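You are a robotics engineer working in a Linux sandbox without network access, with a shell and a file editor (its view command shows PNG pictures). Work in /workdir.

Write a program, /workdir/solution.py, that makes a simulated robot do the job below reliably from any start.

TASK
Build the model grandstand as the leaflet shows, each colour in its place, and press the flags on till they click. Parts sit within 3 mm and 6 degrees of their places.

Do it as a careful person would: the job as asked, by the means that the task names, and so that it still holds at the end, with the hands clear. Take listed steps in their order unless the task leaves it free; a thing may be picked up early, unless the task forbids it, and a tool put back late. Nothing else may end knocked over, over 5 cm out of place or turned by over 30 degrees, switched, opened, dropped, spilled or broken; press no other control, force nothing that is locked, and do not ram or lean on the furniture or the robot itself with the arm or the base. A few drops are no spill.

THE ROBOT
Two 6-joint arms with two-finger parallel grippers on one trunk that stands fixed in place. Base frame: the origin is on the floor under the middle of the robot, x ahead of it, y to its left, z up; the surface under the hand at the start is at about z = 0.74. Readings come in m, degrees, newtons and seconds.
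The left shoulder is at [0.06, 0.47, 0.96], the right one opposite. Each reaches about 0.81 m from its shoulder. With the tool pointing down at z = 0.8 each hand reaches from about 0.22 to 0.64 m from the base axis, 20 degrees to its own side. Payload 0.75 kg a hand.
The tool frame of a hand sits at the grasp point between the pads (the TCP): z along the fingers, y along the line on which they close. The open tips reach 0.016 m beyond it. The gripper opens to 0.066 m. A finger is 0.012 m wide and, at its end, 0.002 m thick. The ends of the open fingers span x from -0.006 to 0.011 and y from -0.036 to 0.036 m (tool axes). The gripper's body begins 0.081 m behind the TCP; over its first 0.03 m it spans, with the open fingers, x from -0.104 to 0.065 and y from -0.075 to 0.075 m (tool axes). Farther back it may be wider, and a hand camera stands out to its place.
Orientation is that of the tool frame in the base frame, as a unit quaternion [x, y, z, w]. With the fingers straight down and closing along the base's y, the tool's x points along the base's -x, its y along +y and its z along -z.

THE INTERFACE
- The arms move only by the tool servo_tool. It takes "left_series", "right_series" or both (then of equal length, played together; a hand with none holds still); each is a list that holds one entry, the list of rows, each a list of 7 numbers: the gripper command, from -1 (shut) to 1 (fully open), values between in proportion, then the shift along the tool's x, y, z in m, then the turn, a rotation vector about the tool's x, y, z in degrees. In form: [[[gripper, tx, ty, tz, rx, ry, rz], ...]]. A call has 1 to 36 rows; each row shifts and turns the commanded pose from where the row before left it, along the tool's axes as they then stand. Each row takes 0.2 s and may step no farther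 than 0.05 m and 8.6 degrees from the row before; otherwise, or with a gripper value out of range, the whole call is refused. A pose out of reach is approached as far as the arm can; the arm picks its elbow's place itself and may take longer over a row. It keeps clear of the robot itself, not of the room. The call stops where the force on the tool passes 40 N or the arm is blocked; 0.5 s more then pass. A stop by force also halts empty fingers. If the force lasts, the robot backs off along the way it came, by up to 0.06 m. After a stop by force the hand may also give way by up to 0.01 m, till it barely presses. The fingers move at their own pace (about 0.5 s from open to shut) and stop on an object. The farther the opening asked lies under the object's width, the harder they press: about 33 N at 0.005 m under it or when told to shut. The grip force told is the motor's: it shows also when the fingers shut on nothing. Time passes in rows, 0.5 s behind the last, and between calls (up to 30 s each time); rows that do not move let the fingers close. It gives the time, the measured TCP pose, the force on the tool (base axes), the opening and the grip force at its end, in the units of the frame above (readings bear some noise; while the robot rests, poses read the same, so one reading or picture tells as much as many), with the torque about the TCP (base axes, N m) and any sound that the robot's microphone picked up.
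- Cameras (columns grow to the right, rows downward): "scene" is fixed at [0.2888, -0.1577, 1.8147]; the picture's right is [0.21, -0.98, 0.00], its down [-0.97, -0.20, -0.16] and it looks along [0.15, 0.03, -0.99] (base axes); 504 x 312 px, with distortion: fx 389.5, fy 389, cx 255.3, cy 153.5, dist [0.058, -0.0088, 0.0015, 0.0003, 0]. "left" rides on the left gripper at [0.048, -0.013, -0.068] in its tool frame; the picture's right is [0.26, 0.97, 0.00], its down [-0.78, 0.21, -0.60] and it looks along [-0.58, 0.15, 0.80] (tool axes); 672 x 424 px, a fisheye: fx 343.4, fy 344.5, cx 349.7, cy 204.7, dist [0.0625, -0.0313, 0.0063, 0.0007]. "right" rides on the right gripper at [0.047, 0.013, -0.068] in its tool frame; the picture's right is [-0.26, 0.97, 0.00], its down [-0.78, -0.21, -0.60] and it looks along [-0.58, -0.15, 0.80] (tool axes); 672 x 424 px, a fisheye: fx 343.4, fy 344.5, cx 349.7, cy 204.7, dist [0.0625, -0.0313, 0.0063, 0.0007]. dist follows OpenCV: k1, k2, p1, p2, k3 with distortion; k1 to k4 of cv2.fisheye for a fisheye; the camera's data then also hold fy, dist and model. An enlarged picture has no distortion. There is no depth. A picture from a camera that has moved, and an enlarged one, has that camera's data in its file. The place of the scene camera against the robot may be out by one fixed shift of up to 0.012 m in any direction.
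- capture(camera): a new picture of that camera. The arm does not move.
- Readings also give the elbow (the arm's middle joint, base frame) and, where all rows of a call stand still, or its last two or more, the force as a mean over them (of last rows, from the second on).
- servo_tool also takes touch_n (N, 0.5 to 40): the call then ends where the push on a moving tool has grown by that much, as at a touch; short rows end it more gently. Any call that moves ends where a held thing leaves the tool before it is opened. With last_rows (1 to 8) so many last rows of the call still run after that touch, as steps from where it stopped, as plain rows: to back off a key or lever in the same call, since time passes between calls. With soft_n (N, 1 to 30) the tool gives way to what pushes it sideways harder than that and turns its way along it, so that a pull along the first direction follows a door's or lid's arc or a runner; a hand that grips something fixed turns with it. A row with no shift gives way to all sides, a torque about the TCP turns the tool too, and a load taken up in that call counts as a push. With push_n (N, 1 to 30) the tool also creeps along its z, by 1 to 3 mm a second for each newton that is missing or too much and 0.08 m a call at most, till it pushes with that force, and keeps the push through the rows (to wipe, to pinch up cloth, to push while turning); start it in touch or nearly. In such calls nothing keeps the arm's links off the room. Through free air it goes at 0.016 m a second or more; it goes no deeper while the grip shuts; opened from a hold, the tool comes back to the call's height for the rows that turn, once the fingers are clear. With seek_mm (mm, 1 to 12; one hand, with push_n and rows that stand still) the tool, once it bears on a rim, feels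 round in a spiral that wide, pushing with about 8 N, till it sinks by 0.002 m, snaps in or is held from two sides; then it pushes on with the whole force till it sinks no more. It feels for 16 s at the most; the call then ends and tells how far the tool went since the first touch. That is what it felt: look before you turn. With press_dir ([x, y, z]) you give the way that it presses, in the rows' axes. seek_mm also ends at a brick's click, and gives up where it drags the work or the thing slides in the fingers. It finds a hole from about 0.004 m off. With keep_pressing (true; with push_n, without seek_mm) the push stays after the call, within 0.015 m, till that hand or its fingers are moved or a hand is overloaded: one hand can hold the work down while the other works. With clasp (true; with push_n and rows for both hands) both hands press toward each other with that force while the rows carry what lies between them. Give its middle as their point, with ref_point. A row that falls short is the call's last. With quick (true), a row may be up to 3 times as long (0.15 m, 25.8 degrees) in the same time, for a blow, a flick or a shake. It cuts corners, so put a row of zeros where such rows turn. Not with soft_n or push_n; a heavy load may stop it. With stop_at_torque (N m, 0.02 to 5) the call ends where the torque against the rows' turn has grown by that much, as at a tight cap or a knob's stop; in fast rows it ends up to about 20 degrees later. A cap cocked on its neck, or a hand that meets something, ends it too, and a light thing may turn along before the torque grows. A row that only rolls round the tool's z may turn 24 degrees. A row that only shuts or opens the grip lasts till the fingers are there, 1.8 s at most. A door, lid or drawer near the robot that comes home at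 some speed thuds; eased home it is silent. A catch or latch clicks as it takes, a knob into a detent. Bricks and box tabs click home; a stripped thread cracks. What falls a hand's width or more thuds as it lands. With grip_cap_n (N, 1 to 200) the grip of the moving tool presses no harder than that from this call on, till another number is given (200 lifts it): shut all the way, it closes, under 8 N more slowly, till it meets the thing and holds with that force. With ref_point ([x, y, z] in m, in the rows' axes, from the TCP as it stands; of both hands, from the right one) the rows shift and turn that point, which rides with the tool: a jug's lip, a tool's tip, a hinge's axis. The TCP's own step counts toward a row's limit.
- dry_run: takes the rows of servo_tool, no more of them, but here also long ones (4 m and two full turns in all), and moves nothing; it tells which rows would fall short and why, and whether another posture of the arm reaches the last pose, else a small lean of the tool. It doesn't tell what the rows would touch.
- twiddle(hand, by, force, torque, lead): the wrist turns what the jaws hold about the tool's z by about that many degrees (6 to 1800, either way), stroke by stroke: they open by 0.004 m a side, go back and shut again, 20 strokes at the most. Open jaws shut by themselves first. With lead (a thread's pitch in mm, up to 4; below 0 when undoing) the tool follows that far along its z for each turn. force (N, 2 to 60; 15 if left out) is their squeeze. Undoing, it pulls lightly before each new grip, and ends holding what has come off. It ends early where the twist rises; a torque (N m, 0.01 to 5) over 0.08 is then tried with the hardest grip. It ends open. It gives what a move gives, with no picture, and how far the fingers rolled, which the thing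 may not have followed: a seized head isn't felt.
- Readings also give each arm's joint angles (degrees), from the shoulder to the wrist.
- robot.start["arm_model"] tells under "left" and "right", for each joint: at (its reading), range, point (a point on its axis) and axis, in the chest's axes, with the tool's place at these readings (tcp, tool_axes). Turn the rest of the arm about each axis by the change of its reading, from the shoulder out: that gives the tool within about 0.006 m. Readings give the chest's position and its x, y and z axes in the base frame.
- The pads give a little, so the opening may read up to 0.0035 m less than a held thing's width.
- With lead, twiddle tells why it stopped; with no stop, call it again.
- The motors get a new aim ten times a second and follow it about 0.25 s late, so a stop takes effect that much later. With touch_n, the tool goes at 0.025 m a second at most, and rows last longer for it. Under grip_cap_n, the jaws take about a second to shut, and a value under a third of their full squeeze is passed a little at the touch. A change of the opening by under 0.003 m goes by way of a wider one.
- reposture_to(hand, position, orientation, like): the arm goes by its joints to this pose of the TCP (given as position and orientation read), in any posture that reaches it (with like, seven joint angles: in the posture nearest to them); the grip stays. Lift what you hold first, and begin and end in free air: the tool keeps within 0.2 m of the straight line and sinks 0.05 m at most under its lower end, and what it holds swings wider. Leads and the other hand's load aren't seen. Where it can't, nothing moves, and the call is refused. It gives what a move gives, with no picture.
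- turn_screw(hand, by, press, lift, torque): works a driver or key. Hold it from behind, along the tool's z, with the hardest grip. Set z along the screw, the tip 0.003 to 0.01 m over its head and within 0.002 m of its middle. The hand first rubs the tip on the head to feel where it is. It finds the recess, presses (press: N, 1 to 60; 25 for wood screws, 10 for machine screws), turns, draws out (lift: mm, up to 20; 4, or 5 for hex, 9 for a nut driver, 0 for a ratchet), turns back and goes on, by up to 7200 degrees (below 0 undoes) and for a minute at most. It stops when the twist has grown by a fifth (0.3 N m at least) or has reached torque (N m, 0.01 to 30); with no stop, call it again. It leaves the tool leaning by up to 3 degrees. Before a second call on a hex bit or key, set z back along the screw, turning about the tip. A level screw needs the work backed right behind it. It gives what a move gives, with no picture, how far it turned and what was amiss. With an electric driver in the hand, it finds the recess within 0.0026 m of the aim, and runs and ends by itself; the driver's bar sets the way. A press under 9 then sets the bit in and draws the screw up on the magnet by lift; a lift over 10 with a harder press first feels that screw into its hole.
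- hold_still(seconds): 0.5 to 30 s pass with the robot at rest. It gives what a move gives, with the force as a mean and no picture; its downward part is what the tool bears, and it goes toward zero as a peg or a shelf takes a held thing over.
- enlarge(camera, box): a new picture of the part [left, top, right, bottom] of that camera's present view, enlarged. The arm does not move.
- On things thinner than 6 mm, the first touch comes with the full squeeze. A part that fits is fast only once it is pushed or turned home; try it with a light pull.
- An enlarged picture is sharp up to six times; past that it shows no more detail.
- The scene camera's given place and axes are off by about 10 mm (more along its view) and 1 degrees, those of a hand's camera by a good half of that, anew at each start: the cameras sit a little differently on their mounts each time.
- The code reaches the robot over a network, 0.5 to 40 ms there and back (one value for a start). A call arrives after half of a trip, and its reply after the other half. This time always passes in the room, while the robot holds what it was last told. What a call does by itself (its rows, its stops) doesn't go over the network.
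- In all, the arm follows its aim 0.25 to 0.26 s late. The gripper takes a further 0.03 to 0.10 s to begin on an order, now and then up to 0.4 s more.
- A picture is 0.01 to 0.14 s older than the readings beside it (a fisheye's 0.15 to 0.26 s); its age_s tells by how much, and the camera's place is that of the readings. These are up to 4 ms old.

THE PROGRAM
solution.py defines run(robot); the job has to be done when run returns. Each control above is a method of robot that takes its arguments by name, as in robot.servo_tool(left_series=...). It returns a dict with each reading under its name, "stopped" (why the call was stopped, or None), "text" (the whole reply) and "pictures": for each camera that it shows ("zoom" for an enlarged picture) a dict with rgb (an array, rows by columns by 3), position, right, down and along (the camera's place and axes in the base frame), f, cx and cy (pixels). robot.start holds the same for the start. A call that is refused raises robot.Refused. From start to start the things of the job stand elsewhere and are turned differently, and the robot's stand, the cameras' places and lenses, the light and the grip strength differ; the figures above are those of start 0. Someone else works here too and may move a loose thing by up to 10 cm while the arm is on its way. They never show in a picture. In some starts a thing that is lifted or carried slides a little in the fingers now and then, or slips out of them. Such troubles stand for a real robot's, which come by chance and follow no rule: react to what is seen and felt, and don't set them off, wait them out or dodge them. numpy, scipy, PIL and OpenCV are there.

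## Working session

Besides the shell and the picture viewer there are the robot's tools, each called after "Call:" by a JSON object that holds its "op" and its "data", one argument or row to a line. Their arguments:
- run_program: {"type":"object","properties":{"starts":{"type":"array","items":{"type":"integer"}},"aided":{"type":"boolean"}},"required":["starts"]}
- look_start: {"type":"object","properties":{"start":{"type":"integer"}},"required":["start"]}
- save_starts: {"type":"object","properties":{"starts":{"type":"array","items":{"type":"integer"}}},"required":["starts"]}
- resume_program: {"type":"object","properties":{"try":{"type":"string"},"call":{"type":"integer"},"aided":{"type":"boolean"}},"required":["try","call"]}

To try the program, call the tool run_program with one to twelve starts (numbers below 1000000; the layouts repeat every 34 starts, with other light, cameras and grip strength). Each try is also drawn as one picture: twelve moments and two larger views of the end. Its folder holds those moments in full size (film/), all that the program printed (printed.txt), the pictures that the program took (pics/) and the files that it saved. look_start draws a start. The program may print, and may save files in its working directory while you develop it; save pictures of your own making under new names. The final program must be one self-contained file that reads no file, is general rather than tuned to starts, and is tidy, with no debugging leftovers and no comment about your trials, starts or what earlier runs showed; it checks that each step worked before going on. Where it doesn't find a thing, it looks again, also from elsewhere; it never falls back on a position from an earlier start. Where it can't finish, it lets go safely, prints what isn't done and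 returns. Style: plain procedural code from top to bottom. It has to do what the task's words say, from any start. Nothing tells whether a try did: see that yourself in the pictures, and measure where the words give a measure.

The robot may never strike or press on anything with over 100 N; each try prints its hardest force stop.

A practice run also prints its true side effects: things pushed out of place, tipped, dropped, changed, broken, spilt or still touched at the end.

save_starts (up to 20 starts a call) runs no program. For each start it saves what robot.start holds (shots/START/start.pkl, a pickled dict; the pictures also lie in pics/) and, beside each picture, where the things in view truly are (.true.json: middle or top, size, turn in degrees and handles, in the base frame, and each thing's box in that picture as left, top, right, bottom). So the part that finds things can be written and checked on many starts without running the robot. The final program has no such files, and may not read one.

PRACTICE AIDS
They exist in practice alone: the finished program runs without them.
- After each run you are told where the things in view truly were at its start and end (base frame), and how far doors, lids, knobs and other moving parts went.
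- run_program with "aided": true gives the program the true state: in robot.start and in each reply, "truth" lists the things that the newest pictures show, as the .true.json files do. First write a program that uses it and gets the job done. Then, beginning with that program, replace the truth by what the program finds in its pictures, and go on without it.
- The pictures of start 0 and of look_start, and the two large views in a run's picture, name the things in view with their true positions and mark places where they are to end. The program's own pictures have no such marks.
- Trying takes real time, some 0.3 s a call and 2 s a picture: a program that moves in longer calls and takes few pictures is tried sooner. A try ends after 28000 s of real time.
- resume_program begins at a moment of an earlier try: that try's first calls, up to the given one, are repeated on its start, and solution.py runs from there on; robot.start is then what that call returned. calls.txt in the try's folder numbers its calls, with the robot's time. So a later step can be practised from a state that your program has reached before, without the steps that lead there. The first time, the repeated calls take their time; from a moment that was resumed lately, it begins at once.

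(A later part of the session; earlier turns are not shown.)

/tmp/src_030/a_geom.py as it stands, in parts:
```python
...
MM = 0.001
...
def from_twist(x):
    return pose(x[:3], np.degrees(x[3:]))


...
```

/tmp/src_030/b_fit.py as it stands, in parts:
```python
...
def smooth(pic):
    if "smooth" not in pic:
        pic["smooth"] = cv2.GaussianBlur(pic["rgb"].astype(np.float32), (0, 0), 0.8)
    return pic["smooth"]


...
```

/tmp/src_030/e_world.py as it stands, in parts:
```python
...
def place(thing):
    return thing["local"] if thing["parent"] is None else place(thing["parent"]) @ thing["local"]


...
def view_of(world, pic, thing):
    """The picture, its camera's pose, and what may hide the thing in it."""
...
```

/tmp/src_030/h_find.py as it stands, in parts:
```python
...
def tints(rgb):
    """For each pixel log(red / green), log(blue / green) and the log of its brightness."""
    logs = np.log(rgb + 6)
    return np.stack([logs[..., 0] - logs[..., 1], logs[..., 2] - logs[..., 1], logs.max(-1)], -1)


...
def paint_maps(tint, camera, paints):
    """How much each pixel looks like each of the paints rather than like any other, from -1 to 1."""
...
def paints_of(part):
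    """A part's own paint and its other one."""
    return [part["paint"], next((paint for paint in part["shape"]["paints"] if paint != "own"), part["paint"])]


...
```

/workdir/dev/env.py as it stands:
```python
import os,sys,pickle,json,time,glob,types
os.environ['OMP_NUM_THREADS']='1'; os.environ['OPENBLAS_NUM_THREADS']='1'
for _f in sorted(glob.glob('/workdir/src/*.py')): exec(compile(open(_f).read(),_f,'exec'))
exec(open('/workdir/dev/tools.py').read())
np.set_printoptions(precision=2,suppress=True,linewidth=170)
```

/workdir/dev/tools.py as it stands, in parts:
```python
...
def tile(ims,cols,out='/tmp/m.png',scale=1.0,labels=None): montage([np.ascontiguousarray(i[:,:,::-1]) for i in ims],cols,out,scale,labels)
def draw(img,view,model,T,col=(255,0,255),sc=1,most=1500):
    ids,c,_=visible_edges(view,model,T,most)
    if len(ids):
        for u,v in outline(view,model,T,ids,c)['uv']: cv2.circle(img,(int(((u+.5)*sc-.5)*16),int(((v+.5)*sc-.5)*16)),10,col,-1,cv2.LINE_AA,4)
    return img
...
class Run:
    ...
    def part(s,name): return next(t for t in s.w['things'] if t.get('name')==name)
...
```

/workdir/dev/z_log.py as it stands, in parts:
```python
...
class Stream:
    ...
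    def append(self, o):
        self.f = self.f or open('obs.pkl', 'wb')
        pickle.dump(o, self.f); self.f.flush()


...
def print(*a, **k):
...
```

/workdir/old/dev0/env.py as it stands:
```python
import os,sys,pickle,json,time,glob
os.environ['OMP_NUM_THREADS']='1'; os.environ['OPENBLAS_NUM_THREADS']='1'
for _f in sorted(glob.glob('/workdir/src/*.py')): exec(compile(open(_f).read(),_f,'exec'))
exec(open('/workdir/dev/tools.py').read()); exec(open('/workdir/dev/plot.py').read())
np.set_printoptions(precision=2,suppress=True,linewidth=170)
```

```bash
cd /workdir && cat src/d_parts.py
```

```text
# ---------------------------------------------------------------- the gripper (mm, tool axes)

PAD = np.array([3.2, 0, 12]) * MM
GAP = 4 * MM
OPEN = 66 * MM


@functools.cache
def gripper():
    """The shut gripper in pieces: each with its solid, the side to which it opens and the step of its skin."""
    pieces = []
    for side in (-1, 1):
        sections = [(z, xs, side * np.array(ys)) for z, xs, ys in (
            (16, (-1.7, 8.2), (0, 1.8)), (-2, (-8.2, 11.9), (1.7, 9.7)),
            (-38, (-21, 19), (5.2, 25.5)), (-75, (-27, 19.5), (8, 28.5)))]
        pieces += [(loft(*sections[k:k + 2]), side, step) for k, step in enumerate((4, 9, 14))]
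        pieces.append((solid([(20 + 8.8 * np.cos(a), side * y, -50 + 8.8 * np.sin(a))
                              for a in np.arange(6) * np.pi / 3 for y in (6, 26)]), side, 14))
    body = (box((-34, 27), (-77, 77), (-100, -73)), box((27, 62), (-28, 28), (-115, -70)),
            box((-105, -34), (-30, 30), (-145, -81)), box((-38, 38), (-42, 42), (-240, -100)))
    return pieces + [(piece, 0, step) for piece, step in zip(body, (22, 22, 24, 34))]


@functools.cache
def gripper_skin():
    """For each piece of the shut gripper: points on it, the side to which it opens and the room that it needs."""
    return [(skin_of(piece, step * MM), side, (0.4 * step - 1.2) * MM) for piece, side, step in gripper()]


def finger_tips(width):
    """The outline of the finger tips, by which a camera finds its place on the hand."""
    half = width / 2 / MM
    model = make_model([loft((16, (-1.7, 8.2), side * (half + np.array([0, 1.8]))),
                             (-20, (-14.5, 15.4), side * (half + np.array([3.5, 17.6])))) for side in (-1, 1)])
    keep = model["at"][:, 2] > -16 * MM
    model = {key: value if key == "solids" else value[keep] for key, value in model.items()}
    return dict(model, crease=np.zeros(keep.sum(), bool), black=True)


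# ---------------------------------------------------------------- the kit (mm; x to the back, y to the left)

TABLE_TOP = 0.74
MAT, TABLE = -17.7, -23.7
SLOTS = (-80, 0, 80)
CORNERS = ((53, 113), (-53, 113), (53, -113), (-53, -113))
FRAME_STANDS = ((75, -180), (75, -232), (75, -284))
POST_STANDS = ((45, -345), (100, -345), (45, -397), (100, -397))
WALL_STAND = (-20, -290)
BOARD_STANDS = ((-82, -355), (-82, -220))
SINK = 12


def kit_shape():
    """The mat with the stands of the parts; the origin is where the middle of the base plate's top is at first."""
    stands = [(at, 45.3, 9.4, 7.4) for at in FRAME_STANDS] + [(at, 11.3, 11.3, 13.5) for at in POST_STANDS]
    stands += [(WALL_STAND, 8.3, 103.5, 19.5)] + [(at, 8.4, 52.4, 7.4) for at in BOARD_STANDS]
    solids = [box((-193, 133), (-428, 428), (TABLE, MAT - 0.15))]
    solids += [column(*at, [(z, half_x, half_y) for z in (MAT, MAT + height)]) for at, half_x, half_y, height in stands]
    pegs = [column(-145, y, [(MAT, 4, 4), (MAT + 9, 4, 4)]) for y in (-324, -384)]
    return dict(make_model(solids), bulk=solids + pegs, paints=["mat"] + ["wood"] * len(solids[1:] + pegs))


def plate_shape():
    solids = [box((-66, 66), (-126, 126), (MAT, 0))]
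    marks = [edge for y in SLOTS for edge in rim(0, y, 0, 39.2, 3.2)] + rim(53, 0, 0, 2.2, 97.2)
    marks += [edge for y in (-51, 51) for edge in rim(-53, y, 0, 2.2, 46.2)]
    marks += [edge for x, y in CORNERS for edge in rim(x, y, 0, 5.2, 5.2)]
    return dict(make_model(solids, marks), bulk=solids, paints=["white"])


def room_solids():
    """The table and the wall at its right end, around the kit's origin."""
    return [box((-225, 480), (-600, 600), (TABLE - 40, TABLE)), box((-900, 900), (-800, -603), (-100, 900))]


def leaflet_shape():
    """The sheet, with x up its face, and the dark picture in its corner; its bulk takes in its stand."""
    return dict(make_model([box((0, 297), (-210, 210), (-3, 0))], 3 * rim(45, -125.5, 0, 34, 66.5)),
                bulk=[box((-10, 305), (-218, 218), (-130, 8))], paints=["any"])


def rests_of(solids, middle):
    """The poses in which a body can lie on the plane z = 0, with its middle over the origin."""
    weight = np.average([s["middle"] for s in solids], 0, [ConvexHull(s["corners"]).volume for s in solids])
    hull, rests = ConvexHull(np.concatenate([s["corners"] for s in solids])), []
    heights = -hull.equations @ np.r_[weight, 1]
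    for k in np.argsort(heights):
        down = hull.equations[k, :3]
        stable = (hull.equations @ np.r_[weight + heights[k] * down, 1]).max() < 0.02 * MM
        if stable and heights[k] < 3 * heights.min() + 3 * MM and all(down @ T[2, :3] > -0.9 for T in rests):
            R = Rotation.align_vectors([-UP], [down])[0].as_matrix()
            rests.append(poses(R, np.r_[-(R @ middle)[:2], -hull.equations[k, 3]]))
    return rests


def part_shape(solids, marks, bulk, pinches, hold, sink, turns=(0,), stands=False):
    """A part: its edges; its bulk, as solids with their paints; its pinches, as (xs, ys, zs, axis that the
    fingers close along, turn about z, cost); the best place to hold it with the distances that matter; how deep
    it sinks into its place; the turns about z that leave it the same; and whether it stands by itself."""
    shape = dict(make_model(solids, marks), bulk=[s for s, _ in bulk], paints=[paint for _, paint in bulk],
                 pinches=pinches, hold=np.array(hold) * MM, sink=sink * MM, turns=turns, stands=stands)
    corners = np.concatenate([s["corners"] for s in shape["bulk"]])
    middle = (corners.min(0) + corners.max(0)) / 2
    radius = np.linalg.norm(corners - middle, axis=1).max()
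    skin = np.concatenate([skin_of(s, 3 * MM + radius / 12) for s in shape["bulk"]])
    return dict(shape, corners=corners, middle=middle, radius=radius, frail=radius < 0.04, panel=len(solids) == 1, skin=skin,
                rests=rests_of(shape["bulk"], middle), feet=corners[corners[:, 2] < 0.1 * MM], scatter=scattered(shape["bulk"], 160),
                levers=np.linalg.norm(np.cross((corners - middle)[:, None], np.eye(3)), axis=-1).max(0))


def panel_shape(half_length, height):
    faces = (-2, 2), (-half_length, half_length)
    panel = column(0, 0, [(0, 1, half_length - 1), (1.7, 2, half_length), (height, 2, half_length)])
    pinches = [(*faces, (SINK + 2, height), 0, 0, 0)] + [((-6, 6), faces[1], (0, height), 2, 0, 3)] * (height < 55)
    return part_shape([panel], [], [(box(*faces, (0, height)), "own")], pinches, ((0, 0, height - 12), (50, 40, 25)), SINK)


def frame_shape():
    steps = ((-39, 28), (-13, 45), (13, 62))
    solids = [column(0, 0, [(0, 37.8, 1.8), (1.7, 39, 3), (28, 39, 3)]),
              box((-13, 39), (-3, 3), (28, 45)), box((13, 39), (-3, 3), (45, 62))]
    solids += [column(x + 13, 0, [(z, 4, 3), (z + 4.6, 4, 3), (z + 7, 2.4, 1.4)]) for x, z in steps]
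    bulk = [(box((x, x + 26), (-3, 3), (0, z)), "own") for x, z in steps]
    bulk += [(box((x + 9, x + 17), (-3, 3), (z, z + 7)), "own") for x, z in steps]
    pinches = [((x, 39), (-3, 3), (SINK + 2, z), 1, 0, 0) for x, z in steps]
    pinches += [((x + 7, x + 19), (-6.5, 6.5), (0, z + 7), 2, 0, 4) for x, z in steps[:2]]
    pinches += [((-13, 39), (-6.5, 6.5), (28, 45), 0, 0, 4), ((13, 39), (-6.5, 6.5), (45, 62), 0, 0, 4)]
    return part_shape(solids, [], bulk, pinches, ((0, 0, 28), (25, 25, 25)), SINK)


def row_shape(peg):
    plank = (-12, 12), (-100, 100), (0, 9)
    solids = [box(*plank), column(0, peg, [(9, 2.5, 2.5), (14.2, 2.5, 2.5), (16, 1.3, 1.3)])]
    solids += [pebble((8.9, 11.9), (y - 9, y + 9), (7.7, 19), 1) for y in range(-90, 100, 20)]
    marks = [edge for y in SLOTS for edge in rim(0, y, 9, 4.45, 3.45) + rim(0, y, 0, 4.45, 3.45, -UP)]
    bulk = [(box(*plank), "own"), (box((9, 12), (-99, 99), (9, 19)), "own"),
            (box((-2.5, 2.5), (peg - 2.5, peg + 2.5), (9, 16)), "own")]
    return part_shape(solids, marks, bulk, [((-12, 12), (-72, 72), (2.5, 13), 0, 0, 0)], ((0, 0, 6.5), (50, 35, 3)), 7, stands=True)


def figure_shape():
    hips, torso = ((-6, 6), (-6.9, 6.9), (0, 8.3)), ((-4.5, 5.5), (-7.5, 7.5), (7.6, 21.1))
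    head = [(24.5 + 4.2 * np.sin(a), 4.2 * np.cos(a)) for a in np.radians((-60, -20, 15, 50, 80))]
    solids = [pebble(*hips, 1.3), pebble(*torso, 2.4), lathe(0, 0, head, 12), box((-6.4, -2), (-2.9, 2.9), (25.4, 26.1))]
    for side in (-1, 1):
        solids.append(pebble((-12, -4), (0.6 * side, 6.5 * side), (0.2, 5.6), 1.8))
        solids.append(rounded([(0, 6.4 * side, 18), (-7, 5 * side, 7.6)], 1.9))
    bulk = [(box(*hips), "navy"), (box((-12, -6), (-6.5, 6.5), (0, 5.6)), "navy"), (box(*torso), "own"),
            (lathe(0, 0, [(21.1, 3), (24.3, 4), (27.8, 2.5)], 6), "own")]
    pinches = [(*torso, 1, 0, 0), (*torso, 0, 0, 0.5), (*hips, 1, 0, 0.5)]
    pinches += [((-4, 4), (-8.2, 8.2), torso[2], 1, turn, 3 + abs(turn) / 20) for turn in (-45, -30, -15, 15, 30, 45)]
    return part_shape(solids, [], bulk, pinches, ((0.5, 0, 13.5), (8, 8, 8)), 7, stands=True)


def post_shape():
    solids = [column(0, 0, [(0, 3.8, 3.8), (1.8, 5, 5), (112, 5, 5)]),
              column(0, 0, [(112, 3, 3), (116.5, 3, 3), (121, 1.15, 1.15)])]
    shaft = (-5, 5), (-5, 5), (30, 112)
    bulk = [(box((-5, 5), (-5, 5), (0, 112)), "own"), (box((-3, 3), (-3, 3), (112, 121)), "own")]
    pinches = [(*shaft, 0, 0, 0), (*shaft, 1, 0, 0)]
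    return part_shape(solids, [], bulk, pinches, ((0, 0, 85), (5, 5, 60)), SINK, (0, 90, 180, 270))


def roof_shape():
    plate, sign = box((-63, 63), (-124, 124), (0, 4)), ((-8, 8), (-48, 48), (4, 26))
    pins = [lathe(0, y, [(4, 2.5), (11.3, 2.5), (13.1, 1.3)], 12) for y in (-81, 81)]
    marks = [edge for x, y in CORNERS for edge in rim(x, y, 4, 3.5, 3.5) + rim(x, y, 0, 3.5, 3.5, -UP)]
    bulk = [(plate, "own"), (box(*sign), "white")] + [(column(0, y, [(4, 2.5, 2.5), (13, 2.5, 2.5)]), "own") for y in (-81, 81)]
    return part_shape([plate, box(*sign)] + pins, marks, bulk, [(*sign, 0, 0, 0)], ((0, 0, 12), (20, 20, 15)), 9, (0, 180), True)


def flag_shape():
    cloth = box((-0.6, 0.6), (-25.6, -1.6), (37, 53))
    solids = [lathe(0, 0, [(0, 6.5), (12.9, 6.5)], 16), lathe(0, 0, [(12.9, 1.65), (54, 1.65)], 8), cloth]
    bulk = [(column(0, 0, [(0, 6.4, 6.4), (13, 6.4, 6.4)]), "own"), (box((-1.5, 1.5), (-1.5, 1.5), (13, 54)), "own"), (cloth, "own")]
    pinches = [((-6.5, 6.5), (-6.5, 6.5), (0, 13), 0, turn, 0) for turn in (0, 90)]
    return part_shape(solids, [], bulk, pinches, ((0, 0, 7), (4, 4, 6)), 9, stands=True)
```

```bash
cd /workdir && grep -h "pin .*flag True" runs/029_start39/log.txt runs/030_start73/log.txt runs/030_start69/log.txt runs/02[5-9]_start35/log.txt runs/02[5-9]_start43/log.txt | cut -c1-160; cat src/a_geom.py | sed -n 95,274p
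```

```text
  38   57.7 pin 38 left flag True [ -12. -519.    3.] [ -23.88 -523.15  -22.7    -0.08    0.4   120.13]
  41   57.7 pin 41 right flag True [ -71. -449.    3.] [ -61.95 -444.5   -16.56   67.28  -77.39   60.71]
  37   61.0 pin 37 left flag True [ -54. -471.  -19.] [ -61.3  -444.47  -17.02   67.28  -77.44   60.71]
  41   61.0 pin 41 right flag True [ -56. -471.  -19.] [ -61.66 -445.36  -17.52   67.18  -77.44   60.86]
  45   77.7 pin 45 left flag True [ 187. -400.  -19.] [ 160.96 -405.96  -16.84  -29.86   92.39   27.19]
  46   77.7 pin 46 right flag True [ 188. -401.  -19.] [ 161.59 -405.84  -16.83  -29.86   92.26   27.15]
  32   58.5 pin 32 left flag True [-146.  354.   -4.] [-117.84  343.64  -15.43  -77.41  -63.23   88.97]
  45   74.8 pin 45 right flag True [ 188. -399.  -19.] [ 160.88 -407.2   -16.77  -29.9    92.27   27.07]
 723 1198.5 pin 723 right flag True [-144. -488.    3.] [-152.24 -487.22  -23.71   -0.2     0.06   84.37]
  56   77.9 pin 56 left flag True [ 203. -328.    3.] [ 198.34 -337.35  -23.76   -0.27    0.02  159.57]
  59   83.4 pin 59 right flag True [ 177. -433.  -19.] [ 153.23 -419.82  -16.61    5.55   95.71   -4.69]

# ---------------------------------------------------------------- shapes

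def solid(corners_mm):
    """A convex solid: its corners, its faces and its edges with the normals of their two faces."""
    corners = np.asarray(corners_mm, float) * MM
    hull = ConvexHull(corners)
    edges = []
    for i, face in enumerate(hull.simplices):
        for k, j in enumerate(hull.neighbors[i]):
            if j > i and hull.equations[i, :3] @ hull.equations[j, :3] < 0.9995:
                a, b = corners[np.delete(face, k)]
                edges.append((a, b, hull.equations[i, :3], hull.equations[j, :3]))
    _, first = np.unique(hull.equations.round(5) + 0.0, axis=0, return_index=True)
    corners = corners[hull.vertices]
    middle = (corners.min(0) + corners.max(0)) / 2
    return dict(corners=corners, planes=hull.equations[first], edges=edges, middle=middle,
                radius=np.linalg.norm(corners - middle, axis=1).max())


def ring(x, y, z, half_x, half_y):
    return [(x + i * half_x, y + j * half_y, z) for i, j in ((-1, -1), (1, -1), (1, 1), (-1, 1))]


def box(xs, ys, zs):
    return solid(list(itertools.product(xs, ys, zs)))


def column(x, y, levels):
    """A solid with the rectangular sections (z, half_x, half_y)."""
    return solid([p for z, half_x, half_y in levels for p in ring(x, y, z, half_x, half_y)])


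def lathe(x, y, levels, sides=20):
    """A solid with the round sections (z, radius)."""
    angles = np.arange(sides) * 2 * np.pi / sides
    return solid([(x + r * np.cos(a), y + r * np.sin(a), z) for z, r in levels for a in angles])


def loft(*sections):
    """A solid through the rectangles (z, xs, ys)."""
    return solid([(x, y, z) for z, xs, ys in sections for x in xs for y in ys])


def rounded(cores, radius):
    """The hull of balls around the cores."""
    ball = unit([d for d in itertools.product((-1, 0, 1), repeat=3) if any(d)])
    return solid((np.array(cores)[:, None] + radius * ball).reshape(-1, 3))


def pebble(xs, ys, zs, radius):
    return rounded(list(itertools.product(*[(min(v) + radius, max(v) - radius) for v in (xs, ys, zs)])), radius)


def placed(s, T, margin=0.0, paint=None, frail=False):
    """The solid at a pose, grown by a margin."""
    normals = s["planes"][:, :3] @ T[:3, :3].T
    return dict(corners=moved(T, s["corners"]), middle=moved(T, s["middle"]), radius=s["radius"] + 2 * margin,
                planes=np.c_[normals, s["planes"][:, 3] - normals @ T[:3, 3] - margin], paint=paint, frail=frail)


def skin_of(s, step):
    """Points all over the solid's surface, corners first, about a step apart."""
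    points = [s["corners"]]
    points += [np.linspace(a, b, int(np.ceil(norm(b - a) / step)) + 1) for a, b, _, _ in s["edges"]]
    for face in s["corners"][ConvexHull(s["corners"]).simplices]:
        n = int(3 * np.linalg.norm(face - face[[1, 2, 0]], axis=1).max() / step) + 1
        points.append(np.array([(i, j, n - i - j) for i in range(n) for j in range(n - i)]) @ face / n)
    left, kept = np.concatenate(points), []
    while len(left):
        kept.append(left[0])
        left = left[np.linalg.norm(left - left[0], axis=1) > (0.4 if len(kept) <= len(s["corners"]) else 0.8) * step]
    return np.array(kept)


def scattered(solids, count):
    """Random points on the outer faces of the solids, their normals and which solid each lies on."""
    hulls = [ConvexHull(s["corners"]) for s in solids]
    faces = np.concatenate([hull.points[hull.simplices] for hull in hulls])
    areas = np.linalg.norm(np.cross(faces[:, 1] - faces[:, 0], faces[:, 2] - faces[:, 0]), axis=1)
    ids = np.searchsorted(np.cumsum(areas), (np.arange(count) + 0.5) / count * areas.sum())
    points = np.einsum("ni,nij->nj", RANDOM.dirichlet((1, 1, 1), count), faces[ids])
    normals = np.concatenate([hull.equations[:, :3] for hull in hulls])[ids]
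    owners = np.repeat(np.arange(len(hulls)), [len(hull.simplices) for hull in hulls])[ids]
    outer = np.all([depth_in(s, points + 0.2 * MM * normals) < 0 for s in solids], 0)
    return points[outer], normals[outer], owners[outer]


def rim(x, y, z, half_x, half_y, facing=UP):
    """The four edges of a hole in a level face, each with the face's normal and the way to its dark side."""
    corners = np.array(ring(x, y, z, half_x, half_y)) * MM
    ends = np.roll(corners, -1, axis=0)
    return [(a, b, facing, np.cross(UP, unit(b - a))) for a, b in zip(corners, ends)]


def make_model(solids, marks=()):
    """Points along all outer edges of the solids and along the marks on their level faces."""
    lines = [(a, b, n1, n2, np.zeros(3), i) for i, s in enumerate(solids) for a, b, n1, n2 in s["edges"]]
    lines += [(a, b, facing, facing, dark, -1) for a, b, facing, dark in marks]
    rows = []
    for a, b, n1, n2, dark, owner in lines:
        count = max(1, round(min(norm(b - a) / MM * 1.5, 4 * np.sqrt(norm(b - a) / MM))))
        for t in (np.arange(count) + 0.5) / count:
            rows.append(np.r_[a + t * (b - a), unit(b - a), n1, n2, dark, owner, norm(b - a) / count])
    rows = np.array(rows)
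    keep = np.ones(len(rows), bool)
    for i, s in enumerate(solids):
        others = (rows[:, 15] != i) & (rows[:, 15] >= 0)
        for n in (rows[:, 6:9], rows[:, 9:12]):
            keep &= ~(others & (depth_in(s, rows[:, :3] + n * 0.05 * MM) > -0.01 * MM))
    rows = rows[keep]
    crease = (rows[:, 15] < 0) | (np.sum(rows[:, 6:9] * rows[:, 9:12], 1) < 0.6)
    return dict(solids=solids, at=rows[:, :3], way=rows[:, 3:6], n1=rows[:, 6:9], n2=rows[:, 9:12],
                dark=rows[:, 12:15], length=rows[:, 16], crease=crease)


def depth_in(s, points):
    """How deep the points lie in a solid; outside it, minus a lower bound of their distance."""
    return -(points @ s["planes"][:, :3].T + s["planes"][:, 3]).max(-1)


def first_hits(solids, eye, rays, margin=0.0):
    """How far each unit ray from the eye goes till it meets one of the solids, grown by the margin, and which."""
    far, which = np.full(len(rays), 1e3), np.full(len(rays), -1)
    for k, s in enumerate(solids):
        offset = s["middle"] - eye
        near = np.flatnonzero(offset @ offset - (rays @ offset) ** 2 < (s["radius"] + 2 * abs(margin)) ** 2)
        if len(near):
            start = s["planes"][:, :3] @ eye + s["planes"][:, 3] - margin
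            rate = rays[near] @ s["planes"][:, :3].T
            t = -start / np.where(np.abs(rate) < 1e-9, 1e-9, rate)
            enter = np.maximum(np.where(rate < 0, t, 0).max(1), 0)
            hit = enter < np.minimum(np.where(rate >= 0, t, 1e3).min(1), far[near])
            far[near[hit]], which[near[hit]] = enter[hit], k
    return far, which


def shaded(solids, eye, points, margin=0.0):
    """Which of the points the solids, grown by the margin, hide from the eye."""
    return first_hits(solids, eye, unit(points - eye), margin)[0] < np.linalg.norm(points - eye, axis=1)


# ---------------------------------------------------------------- pictures

def to_pixels(pic, P):
    """Pixels of points given in the camera's frame."""
    x, y, z = P[..., 0], P[..., 1], P[..., 2]
    if pic.get("model") == "fisheye":
        r = np.maximum(np.hypot(x, y), 1e-9)
        angle = np.minimum(np.arctan2(r, z), 1.5)
        k, a2 = pic["dist"], angle * angle
        scale = angle * (1 + a2 * (k[0] + a2 * (k[1] + a2 * (k[2] + a2 * k[3])))) / r
    else:
        scale = 1 / np.maximum(z, 1e-3)
    return np.stack([pic["f"] * x * scale + pic["cx"], pic.get("fy", pic["f"]) * y * scale + pic["cy"]], -1) - 0.5


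def to_rays(pic, uv):
    """Unit rays, in the camera's frame, through the pixels."""
    x = (uv[..., 0] + 0.5 - pic["cx"]) / pic["f"]
    y = (uv[..., 1] + 0.5 - pic["cy"]) / pic.get("fy", pic["f"])
    if pic.get("model") != "fisheye":
        return unit(np.stack([x, y, np.ones_like(x)], -1))
    r = np.maximum(np.hypot(x, y), 1e-9)
    k, angle = pic["dist"], r
    for _ in range(8):
        a2 = angle * angle
        angle = r / (1 + a2 * (k[0] + a2 * (k[1] + a2 * (k[2] + a2 * k[3]))))
    return np.stack([x / r * np.sin(angle), y / r * np.sin(angle), np.cos(angle)], -1)


def in_picture(pic, uv, border):
    height, width = pic["rgb"].shape[:2]
    return (uv[..., 0] > border) & (uv[..., 0] < width - 1 - border) & (uv[..., 1] > border) & (uv[..., 1] < height - 1 - border)


def sample(image, uv):
    """The image's values at an (n, m, 2) array of pixels."""
    uv = uv.astype(np.float32)
    return cv2.remap(image, uv[..., 0], uv[..., 1], cv2.INTER_LINEAR, borderMode=cv2.BORDER_REPLICATE)
```

```bash
cd /workdir && cat src/e_world.py
```

```text
# ---------------------------------------------------------------- what is believed about the world
# Every thing has a pose in its parent's frame. One Kalman filter holds the errors of all these poses and of the arms.

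FRICTION = np.array([0.16, 0.82, 0.28, 0.14, 0.14, 0.12])
WOBBLE = spread(1.8, 0.45)
SNUG = spread(0.2, 0.5)
CREEP = spread((0.2, 0.2, 0), (0, 0, 0.05))


def add_thing(world, parent, local, cov, **fields):
    first = len(world["cov"])
    world["cov"] = block_diag(world["cov"], cov)
    thing = dict(parent=parent, local=local, slot=slice(first, first + len(cov)), gain=np.eye(6), **fields)
    world["things"].append(thing)
    return thing


def place(thing):
    return thing["local"] if thing["parent"] is None else place(thing["parent"]) @ thing["local"]


def levers(world, thing):
    """The twist of a thing, in the robot's frame, per unit of each error."""
    H = np.zeros((6, len(world["cov"])))
    while thing is not None:
        H[:, thing["slot"]] = adjoint(place(thing)) @ thing["gain"]
        thing = thing["parent"]
    return H


def relative(world, thing, other):
    """The twist of a thing against another, in its own frame, per unit of each error."""
    return adjoint(inv(place(thing))) @ (levers(world, thing) - levers(world, other))


def loosen(world, thing, cov):
    world["cov"][thing["slot"], thing["slot"]] += cov


def assume(world, thing, parent, local, cov):
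    """Gives a thing a new pose and forgets the old one."""
    thing.update(parent=parent, local=local)
    world["cov"][thing["slot"]] = world["cov"][:, thing["slot"]] = 0
    loosen(world, thing, cov)


def attach(world, thing, parent):
    """From now on the thing moves with another parent."""
    F = np.eye(len(world["cov"]))
    F[thing["slot"]] = relative(world, thing, parent)
    world["cov"] = F @ world["cov"] @ F.T
    thing.update(local=inv(place(parent)) @ place(thing), parent=parent)


def spread_about(frame, shift_mm, turn_deg):
    """The covariance of a thing's twist, from standard deviations in a frame that has a pose in the thing's."""
    return adjoint(frame) @ spread(shift_mm, turn_deg) @ adjoint(frame).T


def locate(arm):
    """Sets the arm's pose, and how it depends on the arm's errors, from the joint readings."""
    arm["local"] = true_tool(arm, arm["errors"])
    steps = [inv(arm["local"]) @ true_tool(arm, arm["errors"] + step) for step in np.eye(13) * 1e-5]
    arm["gain"] = np.array([twist_of(step) for step in steps]).T / 1e-5


def note(world, arm, reply):
    """Takes in a reply. What the arm's errors don't explain about the hand's pose fades as it moves on."""
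    before, hand = arm["local"], arm["hand"]
    arm["reading"] = tool_reading(reply, arm["name"])
    arm["joints"], arm["width"] = joints_for(arm, arm["reading"])[0], reply[arm["name"] + "_width"]
    locate(arm)
    step = inv(before) @ arm["local"]
    kept = np.exp(-norm(step[:3, 3]) / 0.25 - norm(turn_of(step)) / 60 - 0.002)
    hand["local"] = from_twist(kept * twist_of(hand["local"]))
    world["cov"][hand["slot"]] *= kept
    world["cov"][:, hand["slot"]] *= kept
    loosen(world, hand, (1 - kept ** 2) * WOBBLE)


def add_arm(world, start, name):
    cov = np.diag(np.r_[[0.005] * 3, 1.0, 1.5, 1.5, 2.5, 2.5, 4, [0.7] * 4] ** 2)
    arm = add_thing(world, None, tool_reading(start, name), cov, errors=np.zeros(13), grip=1.0, held=None, grasp=None,
                    **arm_build(start, name))
    arm["lag"], arm["lag doubt"] = np.c_[np.zeros(6), FRICTION], np.array([np.diag([0.1, 0.2 * f]) ** 2 for f in FRICTION])
    mount = inv(tool_reading(start, name)) @ camera_reading(start["pictures"][name])
    arm["hand"] = add_thing(world, arm, np.eye(4), WOBBLE)
    arm["camera"] = add_thing(world, arm["hand"], mount, spread((4, 4, 8), 0.6), white=np.array([0.04, -0.09, 5.1]))
    note(world, arm, start)
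    arm["command"] = forward(arm, arm["joints"] + droop(arm, arm["joints"]))[0]
    return arm


def add_parts(world):
    """The parts in the leaflet's order, each with its place, and with its stand where it has one."""
    plate, parts = world["plate"], []

    def add(name, shape, paint, support, goal, stand=None, after=(), clicks=False):
        parts.append(add_thing(world, world["kit"], pose(np.r_[stand or (0, 0), MAT] * MM), spread(0.3, 1), name=name, shape=shape,
                               paint=paint, support=support, goal=pose(np.array(goal) * MM), after=after, clicks=clicks,
                               known=bool(stand), built=False, clicked=False, hints=[], steps=0, lay=np.eye(4), tried=np.eye(4), failed=[]))
        return parts[-1]

    frame, figure, board, post, flag = frame_shape(), figure_shape(), panel_shape(46, 32), post_shape(), flag_shape()
    for y, stand, name in zip(SLOTS[::-1], FRAME_STANDS, ("left", "middle", "right")):
        add(name + " frame", frame, "wood", plate, (0, y, -SINK), stand)
    pegs = (-40, 40, -20)
    rows = [add(paint + " row", row_shape(pegs[k]), paint, plate, (26 * k - 26, 0, 28 + 17 * k - SINK), after=parts[:3])
            for k, paint in enumerate(("red", "white", "blue"))]
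    for row, peg, paint in zip(rows, pegs, ("yellow", "green", "orange")):
        add(paint + " figure", figure, paint, row, (0, peg, 9), after=[row])
    add("wall", panel_shape(97, 100), "teal", plate, (53, 0, -SINK), WALL_STAND)
    for paint, y, stand in zip(("yellow", "green"), (51, -51), BOARD_STANDS):
        add(paint + " board", board, paint, plate, (-53, y, -SINK), stand)
    for corner, stand, name in zip(CORNERS, POST_STANDS, ("back left", "front left", "back right", "front right")):
        add(name + " post", post, "white", plate, (*corner, -SINK), stand)
    roof = add("roof", roof_shape(), "red", plate, (0, 0, 112 - SINK), after=parts[:])
    for y, name in ((81, "left"), (-81, "right")):
        add(name + " flag", flag, "white", roof, (0, y, 4), after=[roof], clicks=True)
    return parts


def make_world(robot):
    world = dict(robot=robot, cov=np.zeros((0, 0)), things=[], room=room_solids(),
                 trunk=box((-150, 168), (-560, 560), (600, 890)), link=box((-38, 38), (-38, 38), (-30, 330)))
    world["arms"] = [add_arm(world, robot.start, name) for name in ("left", "right")]
    world["kit"] = add_thing(world, None, pose((0, 0, TABLE_TOP - TABLE * MM)), np.zeros((6, 6)),
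                             name="kit", shape=kit_shape(), known=False)
    world["plate"] = add_thing(world, world["kit"], np.eye(4), CREEP, name="base plate", shape=plate_shape(), known=True)
    world["parts"] = add_parts(world)
    world["leaflet"] = add_thing(world, world["kit"], pose(np.array([180, 0, TABLE + 2]) * MM, (0, -62, 0)), np.zeros((6, 6)),
                                 name="leaflet", shape=leaflet_shape(), known=True)
    return world


def other_arm(world, arm):
    return world["arms"][arm is world["arms"][0]]


def gripper_solids(T, width, margin=0.0):
    return [placed(piece, T @ pose((0, side * width / 2, 0)), margin) for piece, side, _ in gripper()]


def arm_solids(world, arm, T, margin=0.0):
    """The gripper and the two links of an arm whose tool has the pose T."""
    _, elbow, wrist, axes = forward(arm, joints_for(arm, T)[0])
    solids = gripper_solids(T, arm["width"], margin)
    for a, b in ((arm["shoulder"], elbow), (elbow, wrist)):
        z = unit(b - a)
        solids.append(placed(world["link"], poses(np.c_[np.cross(axes[0], z), axes[0], z], a), margin))
    return solids


def obstacles(world, *without):
    """All that is known to stand around, the arms apart."""
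    if not world["kit"]["known"]:
        return [world["trunk"], box((150, 900), (-700, 700), (700, 880))]
    solids = [placed(world["trunk"], np.eye(4))] + [placed(s, place(world["kit"]), 0, paint) for s, paint in zip(world["room"], ("wood", "any"))]
    for thing in [world["kit"], world["plate"], world["leaflet"]] + world["parts"]:
        if thing["known"] and not any(thing is other for other in without):
            T, shape = place(thing), thing["shape"]
            frail = shape.get("frail") and not thing["built"]
            solids += [placed(s, T, 0, thing["paint"] if paint == "own" else paint, frail) for s, paint in zip(shape["bulk"], shape["paints"])]
    return solids


def standing(world, solids):
    """Those of the solids that rise above the mat."""
    floor = place(world["kit"])[2, 3] + (MAT + 2) * MM
    return [s for s in solids if s["corners"][:, 2].max() > floor]


# ---------------------------------------------------------------- looking

def take_picture(world, arm, point=None, half=None):
    """A picture by the arm's camera: whole, or enlarged to about `half` on all sides of a point."""
    if point is None:
        pic = world["robot"].capture(camera=arm["name"])["pictures"][arm["name"]]
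    else:
        whole, P = world["robot"].start["pictures"][arm["name"]], moved(inv(place(arm["camera"])), point)
        size = np.array(whole["rgb"].shape[1::-1])
        half = np.clip(half / norm(P) * whole["f"], 45, size[1] / 2 - 1)
        middle = np.clip(to_pixels(whole, P), half, size - half)
        frame = [int(v) for v in np.r_[middle - half, middle + half]]
        pic = world["robot"].enlarge(camera=arm["name"], box=frame)["pictures"]["zoom"]
    return dict(pic, camera=arm["camera"])


def view_of(world, pic, thing):
    """The picture, its camera's pose, and what may hide the thing in it."""
    blockers = standing(world, obstacles(world, thing)) if world["kit"]["known"] else []
    for arm in world["arms"]:
        if pic["camera"] is arm["camera"]:
            blockers += gripper_solids(place(arm["hand"]), arm["width"], 0.7 * MM)[:8]
        else:
            blockers += arm_solids(world, arm, place(arm["hand"]), 1.5 * MM)
    return pic, place(pic["camera"]), blockers


def spread_in(world, thing, camera):
    """How the thing's twist against a camera depends on the errors, and its covariance."""
    H = relative(world, thing, camera)
    return H, H @ world["cov"] @ H.T + spread(0.04, 0.02)


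def match(world, thing, pic, around=None):
    """Fits the thing to the picture, within what is believed about its pose and the camera's."""
    H, prior = spread_in(world, thing, pic["camera"])
    result = fit(view_of(world, pic, thing), thing["shape"], place(thing), prior, around)
    return dict(result, H=H, prior=prior, seen=inv(place(pic["camera"])) @ result["pose"])


def correct(world, change):
    """Takes a change of all the errors into the poses."""
    for thing in world["things"]:
        if "errors" in thing:
            thing["errors"] = thing["errors"] + change[thing["slot"]]
            locate(thing)
        else:
            thing["local"] = thing["local"] @ from_twist(change[thing["slot"]])


def learn(world, thing, camera, result):
    """The Kalman update by a fit."""
    gain = world["cov"] @ result["H"].T @ np.linalg.inv(result["prior"])
    for _ in range(2):
        correct(world, gain @ twist_of(inv(place(thing)) @ place(camera) @ result["seen"]))
    cov = world["cov"] - gain @ (result["prior"] - result["cov"]) @ gain.T
    world["cov"] = (cov + cov.T) / 2


def learn_height(world, part, point, rise):
    """The Kalman update by a touch, which shows a point of the part to lie so much higher over its support."""
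    up = place(part)[2, :3]
    h = np.r_[up, np.cross(point, up)] @ relative(world, part, part["support"])
    gain = world["cov"] @ h / (h @ world["cov"] @ h + (0.15 * MM) ** 2)
    correct(world, gain * rise)
    world["cov"] = world["cov"] - np.outer(gain, h @ world["cov"])


def weigh(world, sightings, doubts):
    """Takes in sightings of one moment, each a thing and a picture. If one fits badly, they are tried again with each
    doubt: things with more spread of their poses. A try counts by the edges that it matches beyond chance, less a
    handicap for straying from what was believed, which is small for a loose part. Gives the fits of the best try."""
    def belief():
        return world["cov"].copy(), [dict(each) for each in world["things"]]

    def believe(cov, things):
        world["cov"] = cov.copy()
        for each, fields in zip(world["things"], things):
            each.update(fields)

    def attempt(order):
        results = []
        for thing, pic in order:
            result = match(world, thing, pic)
            if result["count"] >= 30:
                results.append(dict(result, thing=thing, pic=pic, weight=min(result["count"], 200)))
                if result["score"] > 0.4:
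                    learn(world, thing, pic["camera"], result)
        gaps = [twist_of(inv(place(thing)) @ place(pic["camera"]) @ seen) for (thing, pic), seen in zip(sightings, expected)]
        strain = max(gap @ np.linalg.solve(prior, gap) for gap, prior in zip(gaps, priors))
        return dict(results=results, matched=sum(result["weight"] * (result["score"] - 0.35) for result in results),
                    weight=sum(result["weight"] for result in results), handicap=firmness * np.log1p(min(strain, 1500) / 10), belief=belief())

    def merit(one):
        return one["matched"] / max(first["weight"], one["weight"], 100) - one["handicap"]

    firmness = 0.05 if sightings[0][0].get("built", True) else 0.003
    expected = [inv(place(pic["camera"])) @ place(thing) for thing, pic in sightings]
    priors = [spread_in(world, thing, pic["camera"])[1] for thing, pic in sightings]
    before = belief()
    best = first = attempt(sightings)
    for doubt in doubts:
        if any(result["score"] < 0.6 or result["strain"] > 25 for result in best["results"]):
            shown = [(result["thing"], result["pic"]) for result in first["results"]]
            for k in range(len(shown)):
                believe(*before)
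                for thing, cov in doubt:
                    loosen(world, thing, cov)
                other = attempt(shown[k:] + shown[:k])
                best = other if other["matched"] > 0 and merit(other) > merit(best) + 0.04 * (best is first) else best
    believe(*best["belief"])
    return best["results"]


def observe(world, thing, pics, doubt=None):
    """Measures a thing in pictures. Gives how well it fits, from 0 to 1, or None where too little of it shows."""
    results = weigh(world, [(thing, pic) for pic in pics], [] if doubt is None else [[(thing, doubt)]])
    return np.mean([result["score"] for result in results]) if results else None


def find_plate(world, pic):
    """Searches a picture for the base plate all around its believed place, in case it has been pushed far."""
    plate, doubt = world["plate"], spread((12, 12, 2), (0.6, 0.6, 5))
    view, steps = view_of(world, pic, plate), np.linspace(-0.09, 0.09, 7)
    fits = [fit(view, plate["shape"], place(plate) @ pose((x, y, 0)), doubt) for x in steps for y in steps]
    best = max(fits, key=lambda result: explained(view, plate["shape"], result["pose"]))
    if best["score"] > 0.6 and best["count"] > 200:
        flat = twist_of(inv(place(world["kit"])) @ best["pose"]) * (1, 1, 0, 0, 0, 1)
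        assume(world, plate, world["kit"], from_twist(flat), spread((3, 3, 0), (0, 0, 1)))
        observe(world, plate, [pic])


def observe_kit(world, pic, *built):
    """Measures the base plate, the mat and some built parts, first the one that shows most. The plate may have slid."""
    plate, hand = world["plate"], (pic["camera"]["parent"], spread(5, 1.2))
    things = sorted((plate, world["kit"], *built),
                    key=lambda thing: -len(visible_edges(view_of(world, pic, thing), thing["shape"], place(thing), 500)[0]))
    results = weigh(world, [(thing, pic) for thing in things], [[hand], [hand, (plate, spread((7, 7, 0), (0, 0, 2)))]])
    if any(result["thing"] is plate and result["count"] > 200 and result["score"] < 0.33 for result in results):
        find_plate(world, take_picture(world, pic["camera"]["parent"]["parent"]))


def observe_fingers(world, arm, pic):
    """Finds the camera's place on the hand from the outline of the open fingers."""
    hand, camera = arm["hand"], arm["camera"]
    H = relative(world, hand, camera)
    prior = H @ world["cov"] @ H.T + spread((0.7, 0.2, 0.7), 0.2)
    result = fit((pic, place(camera), []), finger_tips(arm["width"]), place(hand), prior)
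    if result["score"] > 0.5:
        learn(world, hand, camera, dict(result, H=H, prior=prior, seen=inv(place(camera)) @ result["pose"]))
    return result["score"] > 0.5
```

```bash
cd /workdir && python dev/t_pin3.py 30 73 32; sed -i 's/o\[.spot.\],12\*MM)/o["spot"],float(os.environ.get("REACH",12))*MM)/' dev/t_pin3.py; REACH=28 python dev/t_pin3.py 30 79 44 47; python dev/t_pin3.py 30 79 58 69
```

```text
32 share 0.62 [-103.  184.  -18.   -0.    0.  180.] -> [-102.  185.  -18.   16.    0. -177.] score 0.53 n 500 painted 0.62 expl 539 strain 2.2 low -20.2
32 share 0.60 [-103.  184.  -18.   -0.    0.    6.] -> [-102.  186.  -18.    0.  -13.    3.] score 0.41 n 500 painted 0.57 expl 234 strain 3.9 low -21.0
32 share 0.56 [-107.  178.   -3. -174.   -3.  -39.] -> [-104.  183.   -7.  180.    4.    1.] score 0.68 n 370 painted 0.59 expl 843 strain 8.5 low -26.2
32 share 0.54 [ -97.  185.   -6.  124.    7. -124.] -> [ -90.  187.   -5.  117.    5. -135.] score 0.37 n 500 painted 0.33 expl -40 strain 8.0 low -19.7
32 share 0.54 [-112.  171.   -6. -124.   -7. -124.] -> [-112.  176.   -9.  109.    5.  143.] score 0.43 n 500 painted 0.50 expl -244 strain 6.5 low -24.9
32 share 0.53 [-99. 178.  -6.   0. -90.  -0.] -> [-97. 182.  -4.   1. -92.   3.] score 0.46 n 500 painted 0.40 expl -2 strain 2.5 low -18.0
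[array([0., 0., 1., 0.]), array([ 0.43, -0.02, -0.9 ,  0.01]), array([-1.  ,  0.  ,  0.  ,  0.01]), array([1.  , 0.  , 0.  , 0.01])]
44 share 0.23 [ 154. -362.  -16.   30.  110.  110.] -> [ 150. -361.  -20.   29.   93.  109.] score 0.25 n 120 painted 0.14 expl -90 strain 6.3 low -27.7
44 share 0.23 [ 149. -358.  -16.  -85.   35.  -35.] -> [ 152. -360.  -15.  -88.   40.  -20.] score 0.28 n 186 painted 0.23 expl -126 strain 4.6 low -25.4
44 share 0.23 [ 156. -363.  -17.  -48.   83.   46.] -> [ 154. -361.  -18.  -41.   82.   39.] score 0.26 n 161 painted 0.21 expl -108 strain 1.6 low -24.3
44 share 0.17 [ 153. -359.  -10. -123.  -51.  -81.] -> [ 153. -359.  -11. -121.  -51.  -85.] score 0.26 n 137 painted 0.18 expl -143 strain 0.2 low -24.3
44 share 0.15 [ 175. -360.  -17. -103.   43.   99.] -> [ 180. -369.  -16. -101.   42.  100.] score 0.34 n 104 painted -0.18 expl -22 strain 11.6 low -21.8
44 share 0.15 [ 170. -361.  -10.  -58. -101.  -39.] -> [ 165. -354.  -12.  -60. -106.  -43.] score 0.25 n 137 painted -0.17 expl -162 strain 7.1 low -26.9
47 share 0.05 [ 156. -329.  -17.   48.   83.  -46.] -> [ 154. -330.  -17.   51.   83.  -36.] score 0.34 n 275 painted -0.05 expl 75 strain 2.2 low -25.5
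47 share 0.04 [ 155. -329.  -16.  -30.  110. -110.] -> [ 155. -330.  -16.  -26.  112. -114.] score 0.72 n 263 painted 0.01 expl 1136 strain 0.7 low -23.5
47 share 0.01 [ 158. -328.  -16.   89.   12.   12.] -> [ 155. -330.  -16.   90.   19.   15.] score 0.34 n 283 painted -0.05 expl 25 strain 1.6 low -24.3
47 share 0.00 [ 133. -368.  -24.    0.    0.  180.] -> [ 134. -368.  -24.   -2.   -1.  178.] score 0.15 n 51 painted 0.00 expl -96 strain 0.1 low -24.0
47 share 0.00 [ 136. -369.  -24.   -0.   -0.  -90.] -> [ 130. -363.  -26.   -2.    9.  -85.] score 0.34 n 57 painted -0.01 expl -49 strain 7.6 low -26.9
47 share 0.00 [ 142. -381.  -16.   16. -119. -119.] -> [ 143. -385.  -16.   24. -116. -114.] score 0.22 n 65 painted -0.04 expl -121 strain 3.3 low -23.6
[array([0., 0., 1., 0.]), array([ 0.43, -0.02, -0.9 ,  0.01]), array([-1.  ,  0.  ,  0.  ,  0.01]), array([1.  , 0.  , 0.  , 0.01])]
58 share 0.09 [ 161. -342.  -24.    0.    0.    0.] -> [ 160. -338.  -24.    5.    5.   -4.] score 0.20 n 221 painted -0.05 expl -451 strain 1.8 low -24.7
58 share 0.08 [ 162. -341.  -24.    0.   -0.  -45.] -> [ 166. -343.  -23.    2.   -6.  -48.] score 0.20 n 227 painted -0.17 expl -574 strain 1.9 low -24.5
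58 share 0.06 [ 161. -342.  -24.    0.    0.  180.] -> [ 154. -346.  -21.  -20.  -14. -170.] score 0.21 n 186 painted -0.30 expl -404 strain 9.7 low -24.8
58 share 0.04 [ 163. -343.  -24.   -0.   -0.  135.] -> [ 163. -342.  -23.   -4.   -9.  129.] score 0.19 n 230 painted -0.04 expl -563 strain 2.2 low -24.4
58 share 0.02 [ 158. -329.  -16.  -16.  119. -119.] -> [ 155. -331.  -14.  -26.  112. -114.] score 0.73 n 186 painted 0.01 expl 1277 strain 3.6 low -21.7
58 share -0.02 [ 157. -330.  -16.   89.   12.   12.] -> [ 155. -331.  -17.   88.   20.   18.] score 0.32 n 169 painted -0.04 expl -66 strain 2.1 low -24.2
69 share 0.12 [ 162. -326.  -16.   -0. -127.  127.] -> [ 158. -329.  -15.  -16.  123. -116.] score 0.30 n 109 painted 0.09 expl -121 strain 5.0 low -24.1
69 share 0.12 [ 164. -337.  -24.    0.    0.  -45.] -> [ 163. -338.  -23.   -9.   -6.  -46.] score 0.27 n 155 painted 0.06 expl -202 strain 2.7 low -25.2
69 share 0.11 [ 164. -337.  -24.    0.   -0.  135.] -> [ 159. -333.  -24.    8.   -7.  139.] score 0.27 n 121 painted -0.15 expl -153 strain 5.6 low -25.9
69 share 0.11 [ 184. -348.  -16.  -69.  -69.   69.] -> [ 184. -347.  -16.  -70.  -74.   74.] score 0.20 n 87 painted 0.10 expl -189 strain 1.0 low -24.9
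69 share 0.10 [ 183. -344.  -17.  122.   16. -117.] -> [ 185. -348.  -16. -131.   -9.  121.] score 0.20 n 81 painted 0.07 expl -193 strain 4.0 low -24.0
69 share 0.10 [ 174. -332.  -17.   93.   54.  -89.] -> [ 181. -334.  -16.  103.   45.  -87.] score 0.30 n 80 painted -0.08 expl -16 strain 6.2 low -24.3
[array([0., 0., 1., 0.]), array([ 0.43, -0.02, -0.9 ,  0.01]), array([-1.  ,  0.  ,  0.  ,  0.01]), array([1.  , 0.  , 0.  , 0.01])]
```

```bash
cd /workdir && cat > /tmp/a.py <<'E'
exec(open('/workdir/dev/env.py').read())
R=Run(30,79); ims=[]
for i in (44,47,58,69,362):
    pic=R.pic(i); part=R.part('yellow figure'); w=R.w
    view=view_of(w,pic,part)
    T=place(w['kit'])@from_twist(np.r_[np.array([155.5,-329.9,-16.5])*MM,np.radians([-26.3,112.6,-114.6])])
    ims.append(draw(pic['rgb'].copy(),view,part['shape'],T,(0,255,0),most=100))
    m=paint_maps(tints(smooth(pic)),pic['camera'],paints_of(part))
    ims.append((np.dstack([m[...,0],m[...,1],m[...,1]]).clip(0)*255).astype(np.uint8))
    print(pic['camera']['white'])
tile(ims,4,scale=0.7)
E
python /tmp/a.py
```

```text
[ 0.03 -0.07  5.18]
[ 0.03 -0.07  5.18]
[ 0.03 -0.07  5.2 ]
[ 0.03 -0.07  5.  ]
[ 0.03 -0.07  5.  ]
```

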